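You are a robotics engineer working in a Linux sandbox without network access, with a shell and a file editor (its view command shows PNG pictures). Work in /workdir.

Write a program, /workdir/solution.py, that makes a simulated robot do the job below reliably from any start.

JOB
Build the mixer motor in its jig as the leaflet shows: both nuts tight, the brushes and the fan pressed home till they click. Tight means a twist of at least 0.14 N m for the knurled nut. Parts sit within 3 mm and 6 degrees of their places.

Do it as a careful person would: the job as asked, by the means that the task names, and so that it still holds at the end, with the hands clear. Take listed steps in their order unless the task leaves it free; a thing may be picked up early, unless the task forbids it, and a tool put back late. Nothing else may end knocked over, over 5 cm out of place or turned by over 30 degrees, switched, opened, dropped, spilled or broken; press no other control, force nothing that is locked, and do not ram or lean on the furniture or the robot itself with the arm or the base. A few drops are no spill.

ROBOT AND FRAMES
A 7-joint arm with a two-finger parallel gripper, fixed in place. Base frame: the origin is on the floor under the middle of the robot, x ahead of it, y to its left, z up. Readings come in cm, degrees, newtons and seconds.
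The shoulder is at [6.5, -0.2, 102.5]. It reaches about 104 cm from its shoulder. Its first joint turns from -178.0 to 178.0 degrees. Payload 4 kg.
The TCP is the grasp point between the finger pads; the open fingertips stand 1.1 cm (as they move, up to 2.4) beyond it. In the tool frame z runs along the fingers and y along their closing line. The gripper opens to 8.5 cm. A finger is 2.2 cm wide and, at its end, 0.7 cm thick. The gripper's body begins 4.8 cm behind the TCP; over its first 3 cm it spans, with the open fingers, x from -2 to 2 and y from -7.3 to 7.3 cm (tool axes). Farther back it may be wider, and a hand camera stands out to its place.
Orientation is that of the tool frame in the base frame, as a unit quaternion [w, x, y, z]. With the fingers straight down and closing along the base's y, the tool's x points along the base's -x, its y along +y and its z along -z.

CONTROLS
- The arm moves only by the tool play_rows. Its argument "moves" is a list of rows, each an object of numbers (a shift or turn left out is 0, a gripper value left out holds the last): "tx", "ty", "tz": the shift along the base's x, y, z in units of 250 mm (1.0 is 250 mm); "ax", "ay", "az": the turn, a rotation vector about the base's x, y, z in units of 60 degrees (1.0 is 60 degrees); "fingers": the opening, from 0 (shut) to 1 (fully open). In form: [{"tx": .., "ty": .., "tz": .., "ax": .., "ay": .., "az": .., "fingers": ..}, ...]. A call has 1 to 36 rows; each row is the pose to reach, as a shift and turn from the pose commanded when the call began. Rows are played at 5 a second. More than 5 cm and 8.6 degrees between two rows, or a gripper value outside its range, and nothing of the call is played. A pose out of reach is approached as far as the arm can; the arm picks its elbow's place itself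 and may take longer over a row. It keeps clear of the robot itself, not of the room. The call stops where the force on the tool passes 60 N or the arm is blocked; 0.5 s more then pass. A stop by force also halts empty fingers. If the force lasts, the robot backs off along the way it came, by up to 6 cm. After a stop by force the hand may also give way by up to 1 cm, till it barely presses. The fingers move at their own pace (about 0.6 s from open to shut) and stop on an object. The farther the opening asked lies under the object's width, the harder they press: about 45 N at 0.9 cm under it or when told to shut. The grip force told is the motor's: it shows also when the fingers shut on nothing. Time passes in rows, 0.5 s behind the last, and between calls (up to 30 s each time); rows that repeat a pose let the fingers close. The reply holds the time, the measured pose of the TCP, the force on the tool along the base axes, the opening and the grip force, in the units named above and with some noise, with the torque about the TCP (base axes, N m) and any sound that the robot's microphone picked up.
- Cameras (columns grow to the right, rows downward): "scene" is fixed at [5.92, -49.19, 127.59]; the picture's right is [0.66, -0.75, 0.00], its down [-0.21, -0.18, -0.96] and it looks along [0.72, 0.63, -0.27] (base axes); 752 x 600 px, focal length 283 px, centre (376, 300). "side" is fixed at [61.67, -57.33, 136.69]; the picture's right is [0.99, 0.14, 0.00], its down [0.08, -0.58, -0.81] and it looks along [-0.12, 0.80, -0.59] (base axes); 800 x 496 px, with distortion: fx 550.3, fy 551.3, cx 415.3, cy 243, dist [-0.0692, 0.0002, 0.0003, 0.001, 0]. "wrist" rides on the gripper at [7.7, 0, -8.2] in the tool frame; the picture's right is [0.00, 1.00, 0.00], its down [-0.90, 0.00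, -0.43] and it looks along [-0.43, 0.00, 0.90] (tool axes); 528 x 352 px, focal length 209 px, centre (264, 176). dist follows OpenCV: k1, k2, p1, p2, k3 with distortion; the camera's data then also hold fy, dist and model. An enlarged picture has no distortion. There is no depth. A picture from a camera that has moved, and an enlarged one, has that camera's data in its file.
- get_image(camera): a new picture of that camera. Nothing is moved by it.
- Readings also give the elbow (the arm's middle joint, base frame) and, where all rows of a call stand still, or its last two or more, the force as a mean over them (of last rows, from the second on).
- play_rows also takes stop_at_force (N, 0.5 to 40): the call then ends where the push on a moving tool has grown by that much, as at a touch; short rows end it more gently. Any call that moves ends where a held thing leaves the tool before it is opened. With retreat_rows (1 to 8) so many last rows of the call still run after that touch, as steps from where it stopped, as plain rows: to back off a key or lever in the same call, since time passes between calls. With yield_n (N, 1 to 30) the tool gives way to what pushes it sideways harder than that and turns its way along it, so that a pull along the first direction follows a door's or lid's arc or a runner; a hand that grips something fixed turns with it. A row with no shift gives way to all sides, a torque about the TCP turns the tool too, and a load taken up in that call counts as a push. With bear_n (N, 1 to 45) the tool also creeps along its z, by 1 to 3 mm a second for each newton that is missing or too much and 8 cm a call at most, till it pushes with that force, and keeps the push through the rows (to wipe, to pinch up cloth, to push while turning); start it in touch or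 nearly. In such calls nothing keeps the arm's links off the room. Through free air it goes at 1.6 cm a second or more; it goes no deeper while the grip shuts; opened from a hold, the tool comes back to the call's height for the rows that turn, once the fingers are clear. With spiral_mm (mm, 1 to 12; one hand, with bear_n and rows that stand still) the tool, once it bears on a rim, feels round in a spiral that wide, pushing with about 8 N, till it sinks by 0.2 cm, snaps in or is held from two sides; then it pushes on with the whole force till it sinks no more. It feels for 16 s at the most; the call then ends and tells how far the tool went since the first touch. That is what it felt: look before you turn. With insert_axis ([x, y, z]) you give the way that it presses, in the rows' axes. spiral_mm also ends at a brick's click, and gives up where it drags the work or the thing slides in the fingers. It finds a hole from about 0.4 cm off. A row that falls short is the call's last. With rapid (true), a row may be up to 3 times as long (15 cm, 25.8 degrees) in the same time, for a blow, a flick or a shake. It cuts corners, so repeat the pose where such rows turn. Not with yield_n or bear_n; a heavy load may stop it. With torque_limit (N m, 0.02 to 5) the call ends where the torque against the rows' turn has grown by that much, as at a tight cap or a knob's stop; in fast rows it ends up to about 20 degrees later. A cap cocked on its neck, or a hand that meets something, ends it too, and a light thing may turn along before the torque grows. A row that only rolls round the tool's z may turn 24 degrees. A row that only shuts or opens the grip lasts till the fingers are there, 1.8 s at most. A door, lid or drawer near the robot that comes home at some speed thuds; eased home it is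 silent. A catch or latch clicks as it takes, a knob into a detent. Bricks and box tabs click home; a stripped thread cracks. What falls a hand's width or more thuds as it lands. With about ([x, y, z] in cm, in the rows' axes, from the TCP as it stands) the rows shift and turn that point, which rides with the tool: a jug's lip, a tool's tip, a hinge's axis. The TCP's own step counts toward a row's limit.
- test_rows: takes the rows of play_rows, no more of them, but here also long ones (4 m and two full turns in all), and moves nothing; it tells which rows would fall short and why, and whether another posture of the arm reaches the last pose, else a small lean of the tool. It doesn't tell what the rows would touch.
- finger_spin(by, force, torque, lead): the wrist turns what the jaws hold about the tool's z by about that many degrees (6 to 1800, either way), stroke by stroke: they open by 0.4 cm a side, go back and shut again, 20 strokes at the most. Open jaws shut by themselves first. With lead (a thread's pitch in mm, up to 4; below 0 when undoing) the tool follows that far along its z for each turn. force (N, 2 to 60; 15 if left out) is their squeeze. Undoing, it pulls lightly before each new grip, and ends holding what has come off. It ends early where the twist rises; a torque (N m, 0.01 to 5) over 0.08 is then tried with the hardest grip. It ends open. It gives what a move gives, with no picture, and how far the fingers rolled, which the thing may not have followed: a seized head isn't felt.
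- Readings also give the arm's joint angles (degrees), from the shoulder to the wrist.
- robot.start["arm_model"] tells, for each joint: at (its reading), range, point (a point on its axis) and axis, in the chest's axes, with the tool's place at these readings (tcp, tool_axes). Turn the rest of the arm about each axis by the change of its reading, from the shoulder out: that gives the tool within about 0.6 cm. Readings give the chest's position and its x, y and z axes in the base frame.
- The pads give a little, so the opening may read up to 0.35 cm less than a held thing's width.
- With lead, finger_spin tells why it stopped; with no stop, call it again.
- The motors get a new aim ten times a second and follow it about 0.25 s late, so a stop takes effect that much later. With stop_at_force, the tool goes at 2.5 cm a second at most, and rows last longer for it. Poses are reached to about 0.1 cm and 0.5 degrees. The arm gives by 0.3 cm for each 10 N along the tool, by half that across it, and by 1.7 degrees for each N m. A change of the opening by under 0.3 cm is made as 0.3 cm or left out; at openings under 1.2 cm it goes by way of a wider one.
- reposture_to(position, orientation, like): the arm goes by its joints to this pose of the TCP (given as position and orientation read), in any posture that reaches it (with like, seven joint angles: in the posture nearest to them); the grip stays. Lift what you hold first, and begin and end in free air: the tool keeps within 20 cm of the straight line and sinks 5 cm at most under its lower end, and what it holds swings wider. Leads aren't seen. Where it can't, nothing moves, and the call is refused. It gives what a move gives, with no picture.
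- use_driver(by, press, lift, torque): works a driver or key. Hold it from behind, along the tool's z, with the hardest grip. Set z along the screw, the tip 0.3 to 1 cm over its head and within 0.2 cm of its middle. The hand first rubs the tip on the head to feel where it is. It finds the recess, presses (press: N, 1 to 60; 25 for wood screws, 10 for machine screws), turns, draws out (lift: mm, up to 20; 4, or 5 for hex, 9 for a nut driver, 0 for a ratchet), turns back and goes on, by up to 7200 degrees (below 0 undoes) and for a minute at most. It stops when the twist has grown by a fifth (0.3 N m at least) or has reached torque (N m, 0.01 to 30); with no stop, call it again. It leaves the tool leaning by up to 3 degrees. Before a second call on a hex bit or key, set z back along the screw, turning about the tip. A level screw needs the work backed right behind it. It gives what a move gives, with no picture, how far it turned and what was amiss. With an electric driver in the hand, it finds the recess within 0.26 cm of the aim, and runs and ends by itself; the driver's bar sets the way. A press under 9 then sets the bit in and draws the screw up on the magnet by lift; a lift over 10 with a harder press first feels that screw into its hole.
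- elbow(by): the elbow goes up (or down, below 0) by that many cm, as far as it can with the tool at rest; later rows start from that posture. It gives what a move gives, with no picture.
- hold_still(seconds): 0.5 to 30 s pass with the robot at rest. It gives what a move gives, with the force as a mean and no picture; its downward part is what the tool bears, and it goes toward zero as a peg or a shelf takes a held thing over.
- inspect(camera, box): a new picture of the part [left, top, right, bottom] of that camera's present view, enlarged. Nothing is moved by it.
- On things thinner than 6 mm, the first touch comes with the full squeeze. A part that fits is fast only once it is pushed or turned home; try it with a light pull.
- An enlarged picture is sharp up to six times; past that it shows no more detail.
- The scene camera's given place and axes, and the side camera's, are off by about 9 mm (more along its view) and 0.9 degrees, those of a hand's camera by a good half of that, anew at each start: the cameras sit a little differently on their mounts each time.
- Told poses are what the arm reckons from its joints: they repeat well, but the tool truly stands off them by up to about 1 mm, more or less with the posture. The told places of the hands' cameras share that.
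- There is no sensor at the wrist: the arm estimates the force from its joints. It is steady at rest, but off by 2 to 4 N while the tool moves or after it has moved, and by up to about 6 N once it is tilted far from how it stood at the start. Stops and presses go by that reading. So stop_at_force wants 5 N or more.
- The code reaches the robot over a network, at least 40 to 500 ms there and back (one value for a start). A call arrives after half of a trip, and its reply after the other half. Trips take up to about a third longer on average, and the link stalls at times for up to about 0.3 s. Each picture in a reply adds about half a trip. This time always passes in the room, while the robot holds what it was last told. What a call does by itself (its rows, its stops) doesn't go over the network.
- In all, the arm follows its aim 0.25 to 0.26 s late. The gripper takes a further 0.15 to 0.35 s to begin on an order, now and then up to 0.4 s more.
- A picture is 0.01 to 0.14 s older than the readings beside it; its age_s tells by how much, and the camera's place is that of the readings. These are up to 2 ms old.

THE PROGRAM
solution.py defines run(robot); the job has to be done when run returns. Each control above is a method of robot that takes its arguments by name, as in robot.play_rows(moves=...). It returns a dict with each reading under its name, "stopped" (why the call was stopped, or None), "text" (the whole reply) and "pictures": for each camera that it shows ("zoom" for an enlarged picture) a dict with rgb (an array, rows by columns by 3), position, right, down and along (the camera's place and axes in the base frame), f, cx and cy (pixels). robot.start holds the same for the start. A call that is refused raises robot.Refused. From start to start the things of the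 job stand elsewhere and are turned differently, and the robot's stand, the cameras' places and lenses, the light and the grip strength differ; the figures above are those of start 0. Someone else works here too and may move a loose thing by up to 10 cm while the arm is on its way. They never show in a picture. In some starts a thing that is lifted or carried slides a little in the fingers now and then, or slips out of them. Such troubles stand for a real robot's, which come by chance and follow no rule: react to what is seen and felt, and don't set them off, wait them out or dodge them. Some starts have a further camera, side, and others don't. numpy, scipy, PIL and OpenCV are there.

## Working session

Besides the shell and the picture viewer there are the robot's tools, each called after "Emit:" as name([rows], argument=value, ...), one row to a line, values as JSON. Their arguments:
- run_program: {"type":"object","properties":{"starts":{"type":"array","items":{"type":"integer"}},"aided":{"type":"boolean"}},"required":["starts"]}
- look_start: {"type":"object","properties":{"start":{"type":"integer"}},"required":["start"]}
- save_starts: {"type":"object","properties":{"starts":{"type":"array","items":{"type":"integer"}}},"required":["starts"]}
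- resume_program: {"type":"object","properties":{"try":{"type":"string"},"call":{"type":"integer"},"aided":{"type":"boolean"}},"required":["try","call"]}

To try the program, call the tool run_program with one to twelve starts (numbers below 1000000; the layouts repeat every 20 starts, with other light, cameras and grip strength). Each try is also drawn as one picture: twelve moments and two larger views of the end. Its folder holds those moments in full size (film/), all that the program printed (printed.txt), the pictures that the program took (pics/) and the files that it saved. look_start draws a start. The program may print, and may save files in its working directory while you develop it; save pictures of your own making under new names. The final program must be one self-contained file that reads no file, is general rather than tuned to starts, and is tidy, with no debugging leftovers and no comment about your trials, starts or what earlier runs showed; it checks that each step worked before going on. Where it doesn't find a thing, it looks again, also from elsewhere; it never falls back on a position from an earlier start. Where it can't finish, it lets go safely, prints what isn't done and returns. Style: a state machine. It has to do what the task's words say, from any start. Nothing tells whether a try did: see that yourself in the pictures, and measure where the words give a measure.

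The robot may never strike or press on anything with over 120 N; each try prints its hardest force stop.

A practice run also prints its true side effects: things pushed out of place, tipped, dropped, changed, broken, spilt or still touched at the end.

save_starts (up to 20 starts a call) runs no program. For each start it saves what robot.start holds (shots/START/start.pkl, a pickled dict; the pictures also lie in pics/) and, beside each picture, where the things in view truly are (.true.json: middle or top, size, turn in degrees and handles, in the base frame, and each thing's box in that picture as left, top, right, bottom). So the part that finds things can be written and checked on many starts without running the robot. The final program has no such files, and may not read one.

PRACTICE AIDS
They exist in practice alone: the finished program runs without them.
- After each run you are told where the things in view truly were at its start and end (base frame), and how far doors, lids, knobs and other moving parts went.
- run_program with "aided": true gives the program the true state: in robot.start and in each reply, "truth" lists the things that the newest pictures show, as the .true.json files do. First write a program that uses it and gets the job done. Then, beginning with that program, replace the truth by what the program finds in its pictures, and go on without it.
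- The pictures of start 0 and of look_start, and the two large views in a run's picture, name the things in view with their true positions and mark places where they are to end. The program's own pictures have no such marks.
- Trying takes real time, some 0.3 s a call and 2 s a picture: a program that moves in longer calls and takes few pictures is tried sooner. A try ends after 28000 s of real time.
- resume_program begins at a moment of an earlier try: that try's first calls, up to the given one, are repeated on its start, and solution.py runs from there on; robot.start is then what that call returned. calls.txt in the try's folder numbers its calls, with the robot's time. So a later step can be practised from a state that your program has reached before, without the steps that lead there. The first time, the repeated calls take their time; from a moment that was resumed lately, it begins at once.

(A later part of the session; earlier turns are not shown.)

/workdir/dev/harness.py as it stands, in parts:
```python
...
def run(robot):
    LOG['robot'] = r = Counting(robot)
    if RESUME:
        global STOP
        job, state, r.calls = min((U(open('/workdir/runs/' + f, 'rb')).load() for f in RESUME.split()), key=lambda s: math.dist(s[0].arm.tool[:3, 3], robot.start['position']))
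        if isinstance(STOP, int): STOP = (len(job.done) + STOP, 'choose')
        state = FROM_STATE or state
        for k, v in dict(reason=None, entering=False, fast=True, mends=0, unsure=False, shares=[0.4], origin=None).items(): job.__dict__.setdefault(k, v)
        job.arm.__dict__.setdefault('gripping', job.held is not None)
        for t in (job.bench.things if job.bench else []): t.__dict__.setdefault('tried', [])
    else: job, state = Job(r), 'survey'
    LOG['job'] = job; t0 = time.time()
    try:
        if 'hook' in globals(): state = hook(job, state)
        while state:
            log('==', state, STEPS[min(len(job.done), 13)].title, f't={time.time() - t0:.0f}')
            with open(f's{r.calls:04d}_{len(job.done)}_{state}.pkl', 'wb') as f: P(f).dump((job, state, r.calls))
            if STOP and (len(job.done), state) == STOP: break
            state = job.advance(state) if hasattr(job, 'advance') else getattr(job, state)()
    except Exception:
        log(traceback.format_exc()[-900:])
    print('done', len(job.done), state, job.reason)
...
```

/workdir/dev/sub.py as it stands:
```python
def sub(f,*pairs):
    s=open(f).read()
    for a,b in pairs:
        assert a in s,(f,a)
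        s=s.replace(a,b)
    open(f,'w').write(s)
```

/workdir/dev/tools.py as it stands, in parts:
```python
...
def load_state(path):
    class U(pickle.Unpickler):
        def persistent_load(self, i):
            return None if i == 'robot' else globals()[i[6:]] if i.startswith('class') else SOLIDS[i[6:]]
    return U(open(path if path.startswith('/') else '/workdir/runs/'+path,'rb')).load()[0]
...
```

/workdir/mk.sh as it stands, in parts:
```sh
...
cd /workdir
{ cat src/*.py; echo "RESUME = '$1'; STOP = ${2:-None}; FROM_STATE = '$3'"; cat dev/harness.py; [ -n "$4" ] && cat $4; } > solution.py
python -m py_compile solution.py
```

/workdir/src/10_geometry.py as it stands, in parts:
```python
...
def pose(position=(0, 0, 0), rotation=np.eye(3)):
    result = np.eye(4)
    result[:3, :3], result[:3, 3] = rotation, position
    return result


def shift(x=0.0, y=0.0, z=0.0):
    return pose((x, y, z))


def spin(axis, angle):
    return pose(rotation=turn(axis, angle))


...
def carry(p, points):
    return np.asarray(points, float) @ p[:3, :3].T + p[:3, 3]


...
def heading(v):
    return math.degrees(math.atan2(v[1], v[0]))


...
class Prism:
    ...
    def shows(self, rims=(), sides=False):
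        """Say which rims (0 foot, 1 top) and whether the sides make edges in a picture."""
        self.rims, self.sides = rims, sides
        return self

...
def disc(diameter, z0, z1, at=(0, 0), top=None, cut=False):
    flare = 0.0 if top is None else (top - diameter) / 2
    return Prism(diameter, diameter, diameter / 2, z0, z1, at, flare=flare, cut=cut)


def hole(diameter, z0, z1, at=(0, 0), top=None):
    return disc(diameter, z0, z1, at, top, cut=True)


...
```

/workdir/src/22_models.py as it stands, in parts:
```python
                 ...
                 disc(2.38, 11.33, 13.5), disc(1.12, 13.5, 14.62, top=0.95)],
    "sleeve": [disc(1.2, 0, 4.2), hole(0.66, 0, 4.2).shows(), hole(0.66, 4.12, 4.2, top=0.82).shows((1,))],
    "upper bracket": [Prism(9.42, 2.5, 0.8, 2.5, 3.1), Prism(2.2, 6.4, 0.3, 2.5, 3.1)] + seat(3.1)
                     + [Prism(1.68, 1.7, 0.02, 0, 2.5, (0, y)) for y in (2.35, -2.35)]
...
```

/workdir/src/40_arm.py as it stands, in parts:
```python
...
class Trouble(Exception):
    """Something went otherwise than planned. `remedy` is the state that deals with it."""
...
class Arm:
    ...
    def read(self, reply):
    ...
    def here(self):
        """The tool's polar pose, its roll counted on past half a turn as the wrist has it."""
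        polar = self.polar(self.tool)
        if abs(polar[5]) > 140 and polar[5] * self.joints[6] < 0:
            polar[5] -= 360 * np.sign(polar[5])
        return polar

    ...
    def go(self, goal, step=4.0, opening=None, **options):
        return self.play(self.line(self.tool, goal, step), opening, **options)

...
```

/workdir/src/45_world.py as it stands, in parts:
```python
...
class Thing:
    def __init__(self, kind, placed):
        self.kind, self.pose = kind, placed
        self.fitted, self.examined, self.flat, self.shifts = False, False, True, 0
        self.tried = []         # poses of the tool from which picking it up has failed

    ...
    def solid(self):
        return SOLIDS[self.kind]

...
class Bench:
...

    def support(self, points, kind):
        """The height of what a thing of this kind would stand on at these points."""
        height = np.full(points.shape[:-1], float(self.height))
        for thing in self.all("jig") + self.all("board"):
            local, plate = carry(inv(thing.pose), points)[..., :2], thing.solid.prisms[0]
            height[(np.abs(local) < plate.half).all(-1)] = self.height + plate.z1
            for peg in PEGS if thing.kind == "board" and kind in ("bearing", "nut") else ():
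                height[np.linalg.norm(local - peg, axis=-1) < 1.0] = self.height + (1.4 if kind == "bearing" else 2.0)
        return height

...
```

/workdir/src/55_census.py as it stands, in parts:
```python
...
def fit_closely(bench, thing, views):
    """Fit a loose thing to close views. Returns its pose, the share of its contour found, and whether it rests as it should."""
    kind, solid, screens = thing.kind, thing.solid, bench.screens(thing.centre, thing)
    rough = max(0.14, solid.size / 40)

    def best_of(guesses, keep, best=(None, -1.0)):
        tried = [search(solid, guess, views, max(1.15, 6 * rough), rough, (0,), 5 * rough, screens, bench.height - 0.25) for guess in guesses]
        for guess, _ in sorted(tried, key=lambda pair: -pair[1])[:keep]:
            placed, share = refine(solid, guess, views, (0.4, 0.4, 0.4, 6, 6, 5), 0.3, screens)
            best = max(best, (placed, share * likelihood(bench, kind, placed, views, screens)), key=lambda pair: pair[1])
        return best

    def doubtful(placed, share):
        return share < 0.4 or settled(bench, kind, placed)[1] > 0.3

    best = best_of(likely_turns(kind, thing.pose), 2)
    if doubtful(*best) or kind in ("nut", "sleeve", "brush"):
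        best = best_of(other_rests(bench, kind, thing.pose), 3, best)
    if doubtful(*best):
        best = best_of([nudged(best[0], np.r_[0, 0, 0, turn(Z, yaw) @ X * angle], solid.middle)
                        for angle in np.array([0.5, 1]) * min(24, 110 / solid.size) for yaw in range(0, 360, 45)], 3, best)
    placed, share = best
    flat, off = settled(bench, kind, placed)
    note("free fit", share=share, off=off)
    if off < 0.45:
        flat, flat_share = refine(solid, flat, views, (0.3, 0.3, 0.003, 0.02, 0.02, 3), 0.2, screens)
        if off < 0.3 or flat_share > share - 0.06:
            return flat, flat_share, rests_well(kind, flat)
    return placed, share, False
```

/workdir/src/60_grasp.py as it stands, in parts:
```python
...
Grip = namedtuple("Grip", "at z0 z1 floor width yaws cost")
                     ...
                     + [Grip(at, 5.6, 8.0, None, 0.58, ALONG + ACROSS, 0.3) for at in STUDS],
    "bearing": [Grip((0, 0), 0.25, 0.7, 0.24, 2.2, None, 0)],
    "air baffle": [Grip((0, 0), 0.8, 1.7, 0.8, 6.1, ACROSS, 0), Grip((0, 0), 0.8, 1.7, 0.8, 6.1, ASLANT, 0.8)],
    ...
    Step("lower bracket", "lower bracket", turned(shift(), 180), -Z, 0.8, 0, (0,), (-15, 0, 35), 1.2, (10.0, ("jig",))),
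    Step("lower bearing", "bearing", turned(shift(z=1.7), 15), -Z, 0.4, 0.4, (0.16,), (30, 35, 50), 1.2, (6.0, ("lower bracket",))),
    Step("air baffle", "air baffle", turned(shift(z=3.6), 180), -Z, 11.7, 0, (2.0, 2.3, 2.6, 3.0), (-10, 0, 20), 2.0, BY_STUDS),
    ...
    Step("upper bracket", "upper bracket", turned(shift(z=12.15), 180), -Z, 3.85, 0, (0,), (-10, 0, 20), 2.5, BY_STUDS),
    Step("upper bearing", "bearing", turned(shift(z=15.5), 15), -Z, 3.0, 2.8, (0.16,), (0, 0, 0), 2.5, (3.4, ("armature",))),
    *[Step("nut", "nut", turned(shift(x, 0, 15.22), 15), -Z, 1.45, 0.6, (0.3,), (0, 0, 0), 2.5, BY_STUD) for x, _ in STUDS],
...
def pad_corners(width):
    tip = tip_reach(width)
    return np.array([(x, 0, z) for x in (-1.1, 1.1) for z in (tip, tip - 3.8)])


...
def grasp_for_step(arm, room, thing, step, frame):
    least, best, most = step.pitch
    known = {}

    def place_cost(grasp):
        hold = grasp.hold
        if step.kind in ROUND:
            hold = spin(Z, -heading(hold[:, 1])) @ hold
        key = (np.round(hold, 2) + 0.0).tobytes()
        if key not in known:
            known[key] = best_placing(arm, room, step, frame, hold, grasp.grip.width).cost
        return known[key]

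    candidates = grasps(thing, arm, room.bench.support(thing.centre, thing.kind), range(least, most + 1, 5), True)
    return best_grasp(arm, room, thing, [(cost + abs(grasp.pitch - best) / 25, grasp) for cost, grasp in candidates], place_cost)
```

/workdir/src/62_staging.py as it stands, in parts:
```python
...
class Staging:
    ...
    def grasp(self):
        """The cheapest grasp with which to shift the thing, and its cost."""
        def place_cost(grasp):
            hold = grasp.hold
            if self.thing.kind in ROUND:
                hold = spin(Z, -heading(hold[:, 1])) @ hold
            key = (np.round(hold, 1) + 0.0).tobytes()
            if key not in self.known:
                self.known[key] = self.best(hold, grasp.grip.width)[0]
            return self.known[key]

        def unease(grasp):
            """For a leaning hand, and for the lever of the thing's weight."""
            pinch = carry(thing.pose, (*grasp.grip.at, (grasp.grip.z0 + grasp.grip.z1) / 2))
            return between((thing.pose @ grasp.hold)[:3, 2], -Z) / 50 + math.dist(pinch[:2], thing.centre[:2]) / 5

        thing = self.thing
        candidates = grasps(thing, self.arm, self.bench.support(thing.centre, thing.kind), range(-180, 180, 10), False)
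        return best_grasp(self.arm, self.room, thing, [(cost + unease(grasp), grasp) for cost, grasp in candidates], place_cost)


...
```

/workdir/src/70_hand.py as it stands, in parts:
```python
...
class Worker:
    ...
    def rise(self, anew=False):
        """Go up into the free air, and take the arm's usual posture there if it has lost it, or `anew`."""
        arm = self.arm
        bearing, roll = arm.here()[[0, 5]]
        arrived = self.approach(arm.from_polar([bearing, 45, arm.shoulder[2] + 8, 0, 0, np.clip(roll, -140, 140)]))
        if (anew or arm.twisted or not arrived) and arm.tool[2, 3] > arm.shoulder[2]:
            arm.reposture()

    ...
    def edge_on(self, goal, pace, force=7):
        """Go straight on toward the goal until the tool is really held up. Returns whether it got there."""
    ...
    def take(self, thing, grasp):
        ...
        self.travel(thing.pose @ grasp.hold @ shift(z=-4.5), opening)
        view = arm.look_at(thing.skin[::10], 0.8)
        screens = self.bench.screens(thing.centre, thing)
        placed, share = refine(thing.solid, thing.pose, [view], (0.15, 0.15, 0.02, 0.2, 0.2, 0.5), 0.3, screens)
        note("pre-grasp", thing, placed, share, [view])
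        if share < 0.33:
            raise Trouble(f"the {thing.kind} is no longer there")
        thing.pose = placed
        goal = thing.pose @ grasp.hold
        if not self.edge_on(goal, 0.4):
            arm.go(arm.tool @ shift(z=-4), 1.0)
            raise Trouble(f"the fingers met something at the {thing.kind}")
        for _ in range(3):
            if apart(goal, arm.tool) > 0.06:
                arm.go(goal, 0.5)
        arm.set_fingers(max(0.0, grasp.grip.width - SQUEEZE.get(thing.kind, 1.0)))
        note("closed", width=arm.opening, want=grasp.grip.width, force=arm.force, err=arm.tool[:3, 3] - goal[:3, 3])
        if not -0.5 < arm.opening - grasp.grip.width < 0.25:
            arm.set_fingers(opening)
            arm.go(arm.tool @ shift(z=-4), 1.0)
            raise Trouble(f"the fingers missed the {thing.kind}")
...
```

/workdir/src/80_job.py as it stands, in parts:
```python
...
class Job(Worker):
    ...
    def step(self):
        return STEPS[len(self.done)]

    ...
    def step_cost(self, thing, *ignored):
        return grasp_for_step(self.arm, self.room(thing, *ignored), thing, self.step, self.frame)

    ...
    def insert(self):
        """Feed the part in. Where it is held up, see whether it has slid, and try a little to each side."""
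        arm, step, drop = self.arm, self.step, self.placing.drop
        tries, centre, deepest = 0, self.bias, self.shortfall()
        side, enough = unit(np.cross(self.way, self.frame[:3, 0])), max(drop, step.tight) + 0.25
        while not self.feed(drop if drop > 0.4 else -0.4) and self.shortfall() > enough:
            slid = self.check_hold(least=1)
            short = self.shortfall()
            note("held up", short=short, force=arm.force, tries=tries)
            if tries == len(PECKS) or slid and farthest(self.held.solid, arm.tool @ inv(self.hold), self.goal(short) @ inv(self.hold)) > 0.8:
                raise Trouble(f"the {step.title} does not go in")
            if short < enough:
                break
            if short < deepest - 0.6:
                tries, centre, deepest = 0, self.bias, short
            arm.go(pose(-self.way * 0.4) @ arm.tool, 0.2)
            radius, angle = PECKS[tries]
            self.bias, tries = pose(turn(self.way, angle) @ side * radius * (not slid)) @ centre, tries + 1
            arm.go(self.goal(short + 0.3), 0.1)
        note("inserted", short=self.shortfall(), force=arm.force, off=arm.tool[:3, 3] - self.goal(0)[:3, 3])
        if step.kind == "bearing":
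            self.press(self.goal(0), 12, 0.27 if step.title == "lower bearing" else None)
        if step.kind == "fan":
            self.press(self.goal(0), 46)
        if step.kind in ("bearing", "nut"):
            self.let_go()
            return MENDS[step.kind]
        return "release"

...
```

```bash
cd /workdir/runs && ls 050_start64/n04[2-6]*pre-grasp.jpg 050_start64/n04[2-6]*inhand.jpg 050_start64/n04[2-6]*located.jpg; grep -h "located sleeve\|verified sleeve" 050_start64/log.txt | cut -c1-220; python - <<'E'
import cv2,glob,numpy as np
fs=['050_start64/n0420_located.jpg']+sorted(glob.glob('050_start64/n04[5-6]*located.jpg'))[:1]
ims=[cv2.imread(f) for f in fs]
fs=['050_start64/n0422_pre-grasp.jpg']+sorted(glob.glob('050_start64/n04[5-6]*pre-grasp.jpg'))[:1]
ims.append(np.hstack([cv2.imread(f) for f in fs]))
w=min(i.shape[1] for i in ims)
cv2.imwrite('/tmp/m1.png',cv2.resize(np.vstack([i[:,:w] for i in ims]),None,fx=1.2,fy=1.2))
E
```

```text
050_start64/n0420_located.jpg
050_start64/n0422_pre-grasp.jpg
050_start64/n0428_inhand.jpg
050_start64/n0430_inhand.jpg
050_start64/n0432_inhand.jpg
050_start64/n0440_inhand.jpg
050_start64/n0455_located.jpg
050_start64/n0457_pre-grasp.jpg
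050_start64/n0460_inhand.jpg
050_start64/n0462_inhand.jpg
050_start64/n0464_inhand.jpg
050_start64/n0466_inhand.jpg
050_start64/n0468_inhand.jpg
[359] located sleeve share 0.58 at [39.16 32.26 73.19] moved [ 0.11 -0.1   0.25] rot [-24.92  -0.03  -0.6 ] TRUE [39.2, 32.2, 73.2] tilt 72 flat=False
[382] located sleeve share 0.62 at [24.13 55.09 72.57] moved [ 0.24 -0.12 -0.03] rot [-1.73 -2.82  0.82] TRUE [24.1, 55.1, 72.6] tilt 90 flat=True
[420] located sleeve share 0.81 at [21.49 53.8  74.1 ] moved [ 0.05  0.01 -0.02] rot [ 0.56 -0.7   0.  ] TRUE [21.5, 53.8, 74.1] tilt 180 flat=True
[450] verified sleeve share 0.77 at [28.89 41.46 85.51] moved [-0.   -0.03 -0.04] rot [-0.5  -0.38  0.  ] TRUE [28.9, 41.5, 85.5] tilt 180 local=[ 3.86  0.03 10.41] tilt=0.61
[455] located sleeve share 0.75 at [37.88 16.35 74.1 ] moved [ 0.03 -0.01  0.2 ] rot [-0. -0.  0.] TRUE [37.9, 16.3, 74.1] tilt 0 flat=True
[483] verified sleeve share 0.69 at [34.5  36.04 85.5 ] moved [ 0.06  0.04 -0.05] rot [ 0.04 -0.04 -0.  ] TRUE [34.5, 36.0, 85.5] tilt 0 local=[-3.92 -0.07 10.4 ] tilt=0.07
```

View /tmp/m1.png

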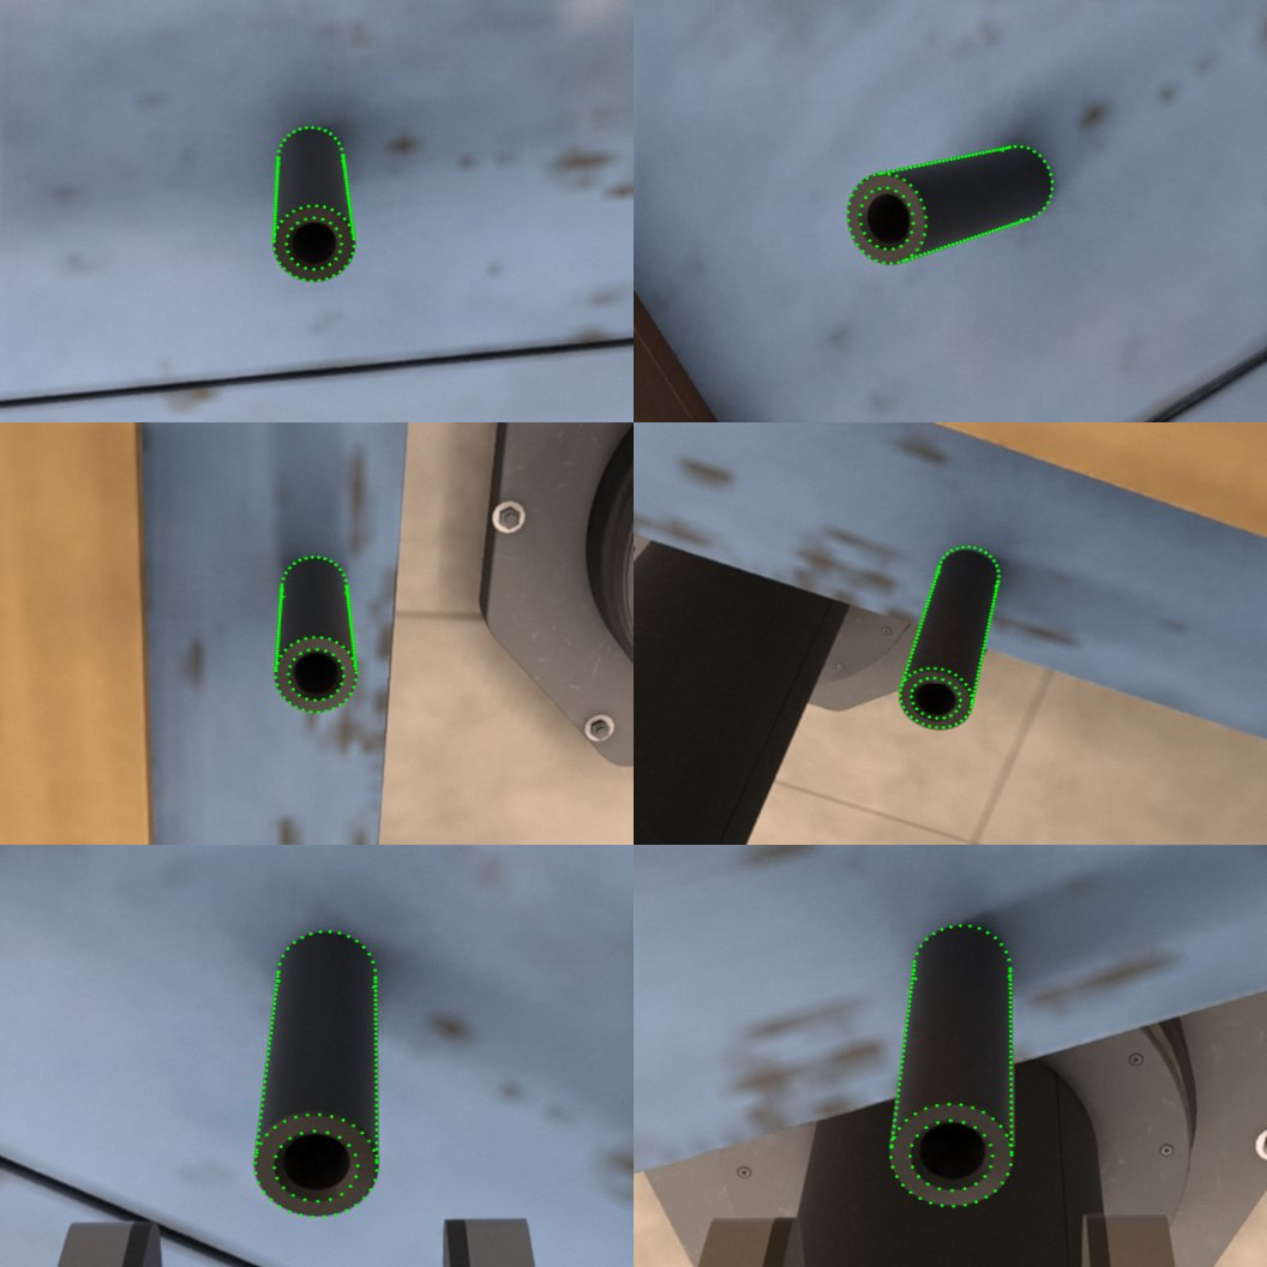

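```bash
cd /workdir && python - <<'E'
import sys; sys.path.insert(0,'dev')
from sub import sub
sub('src/22_models.py',
("""    "sleeve": [disc(1.2, 0, 4.2), hole(0.66, 0, 4.2).shows(), hole(0.66, 4.12, 4.2, top=0.82).shows((1,))],
""","""    "sleeve": [disc(1.2, 0, 4.2), hole(0.66, 0, 4.2).shows(), hole(0.66, 4.12, 4.2, top=0.82).shows((1,)),
               hole(0.82, 0, 0.08, top=0.66).shows((0,))],
"""))
sub('src/55_census.py',
("""    placed, share = best
    flat, off""","""    placed, share = best
    if kind == "sleeve" and placed[:3, 2] @ (Z if abs(placed[2, 2]) > 0.15 else thing.pose[:3, 2]) < 0:
        placed = placed @ shift(z=solid.high[2]) @ spin(X, 180)     # its ends look alike
    flat, off"""))
sub('src/60_grasp.py',
("""Grip((0, 0), 0.25, 0.7, 0.24, 2.2, None, 0)""","""Grip((0, 0), 0.15, 0.7, 0.13, 2.2, None, 0)"""),
("""-Z, 0.4, 0.4, (0.16,), (30, 35, 50)""","""-Z, 0.4, 0.4, (0.27, 0.4), (30, 35, 50)"""),
("""-Z, 3.0, 2.8, (0.16,), (0, 0, 0)""","""-Z, 3.0, 2.8, (0.27, 0.4), (0, 0, 0)"""),
("room.bench.support(thing.centre, thing.kind)","room.bench.support(thing.centre)"))
sub('src/62_staging.py',("self.bench.support(thing.centre, thing.kind)","self.bench.support(thing.centre)"))
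sub('src/45_world.py',("""    def support(self, points, kind):
        \"\"\"The height of what a thing of this kind would stand on at these points.\"\"\"""","""    def support(self, points, kind=None):
        \"\"\"The height of the table, jig or board at these points, or of a peg that this kind would sit on.\"\"\""""))
sub('src/80_job.py',("""12, 0.27 if step.title""","""12, 0.3 if step.title"""))
sub('src/70_hand.py',
("""        bearing, roll = arm.here()[[0, 5]]
""","""        bearing, roll = arm.here()[[0, 5]]
        if arm.joints[5] < 0 and abs(arm.joints[4]) > 60:       # a mirrored wrist has its range on the other side
            roll = min(roll, -60) if arm.joints[6] > 0 else max(roll, 60)
"""),
("""        goal = thing.pose @ grasp.hold
        if not self.edge_on(goal, 0.4):
""","""        goal = shift(z=-0.07 * (thing.misses % 3)) @ thing.pose @ grasp.hold
        if not self.edge_on(goal, 0.4):
            thing.misses = 0
"""),
("""            arm.go(arm.tool @ shift(z=-4), 1.0)
            raise Trouble(f"the fingers missed""","""            arm.go(arm.tool @ shift(z=-4), 1.0)
            thing.misses += 1
            raise Trouble(f"the fingers missed"""),
("""\"\"\"Pick the thing up, after a last look at it from close by.\"\"\"""","""\"\"\"Pick the thing up, after a last look at it from close by; after a miss, a little lower.\"\"\""""))
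sub('src/45_world.py',("""        self.fitted, self.examined, self.flat, self.shifts = False, False, True, 0
""","""        self.fitted, self.examined, self.flat = False, False, True
        self.shifts = self.misses = 0
"""))
sub('dev/harness.py',("t.__dict__.setdefault('tried', [])","t.__dict__.setdefault('misses', 0)"))
E
./mk.sh; cat > /tmp/t2.py <<'E'
exec(open('/workdir/dev/tools.py').read())
for n in ('1','8'):
  for d in sorted(glob.glob('runs/050_start*'))[:5]:
    j=load_state('/workdir/'+sorted(glob.glob(d+f'/s*_{n}_plan.pkl'))[0]); c,g=j.step_cost(j.part)
    h=spin(Z,-heading(g.hold[:,1])-90)@g.hold
    print(d[-2:],round(c,2),g.pitch,h[:3,3],carry(h,pad_corners(2.2))[[0,2]].ravel())
E
python /tmp/t2.py
```

```text
36 0.97 35 [-0.574 -0.     2.779] [-0.062 -0.     0.13   1.74  -0.     1.392]
37 0.97 35 [-0.574  0.     2.779] [-0.062  0.     0.13   1.74   0.     1.392]
38 0.97 40 [-0.78  -0.     2.724] [-0.04   0.     0.13   1.646 -0.     1.544]
39 0.97 40 [-0.78   0.     2.724] [-0.04   0.     0.13   1.646 -0.     1.544]
40 0.98 35 [-0.574 -0.     2.779] [-0.062  0.     0.13   1.74  -0.     1.392]
36 0.42 0 [0.    0.    2.593] [-1.1   0.    0.13  1.1  -0.    0.13]
37 0.42 0 [0.    0.    2.593] [-1.1   0.    0.13  1.1  -0.    0.13]
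38 0.43 0 [0.    0.    2.593] [-1.1   0.    0.13  1.1  -0.    0.13]
39 0.42 0 [0.    0.    2.593] [-1.1  -0.    0.13  1.1   0.    0.13]
40 0.42 0 [0.    0.    2.593] [-1.1   0.    0.13  1.1  -0.    0.13]
```

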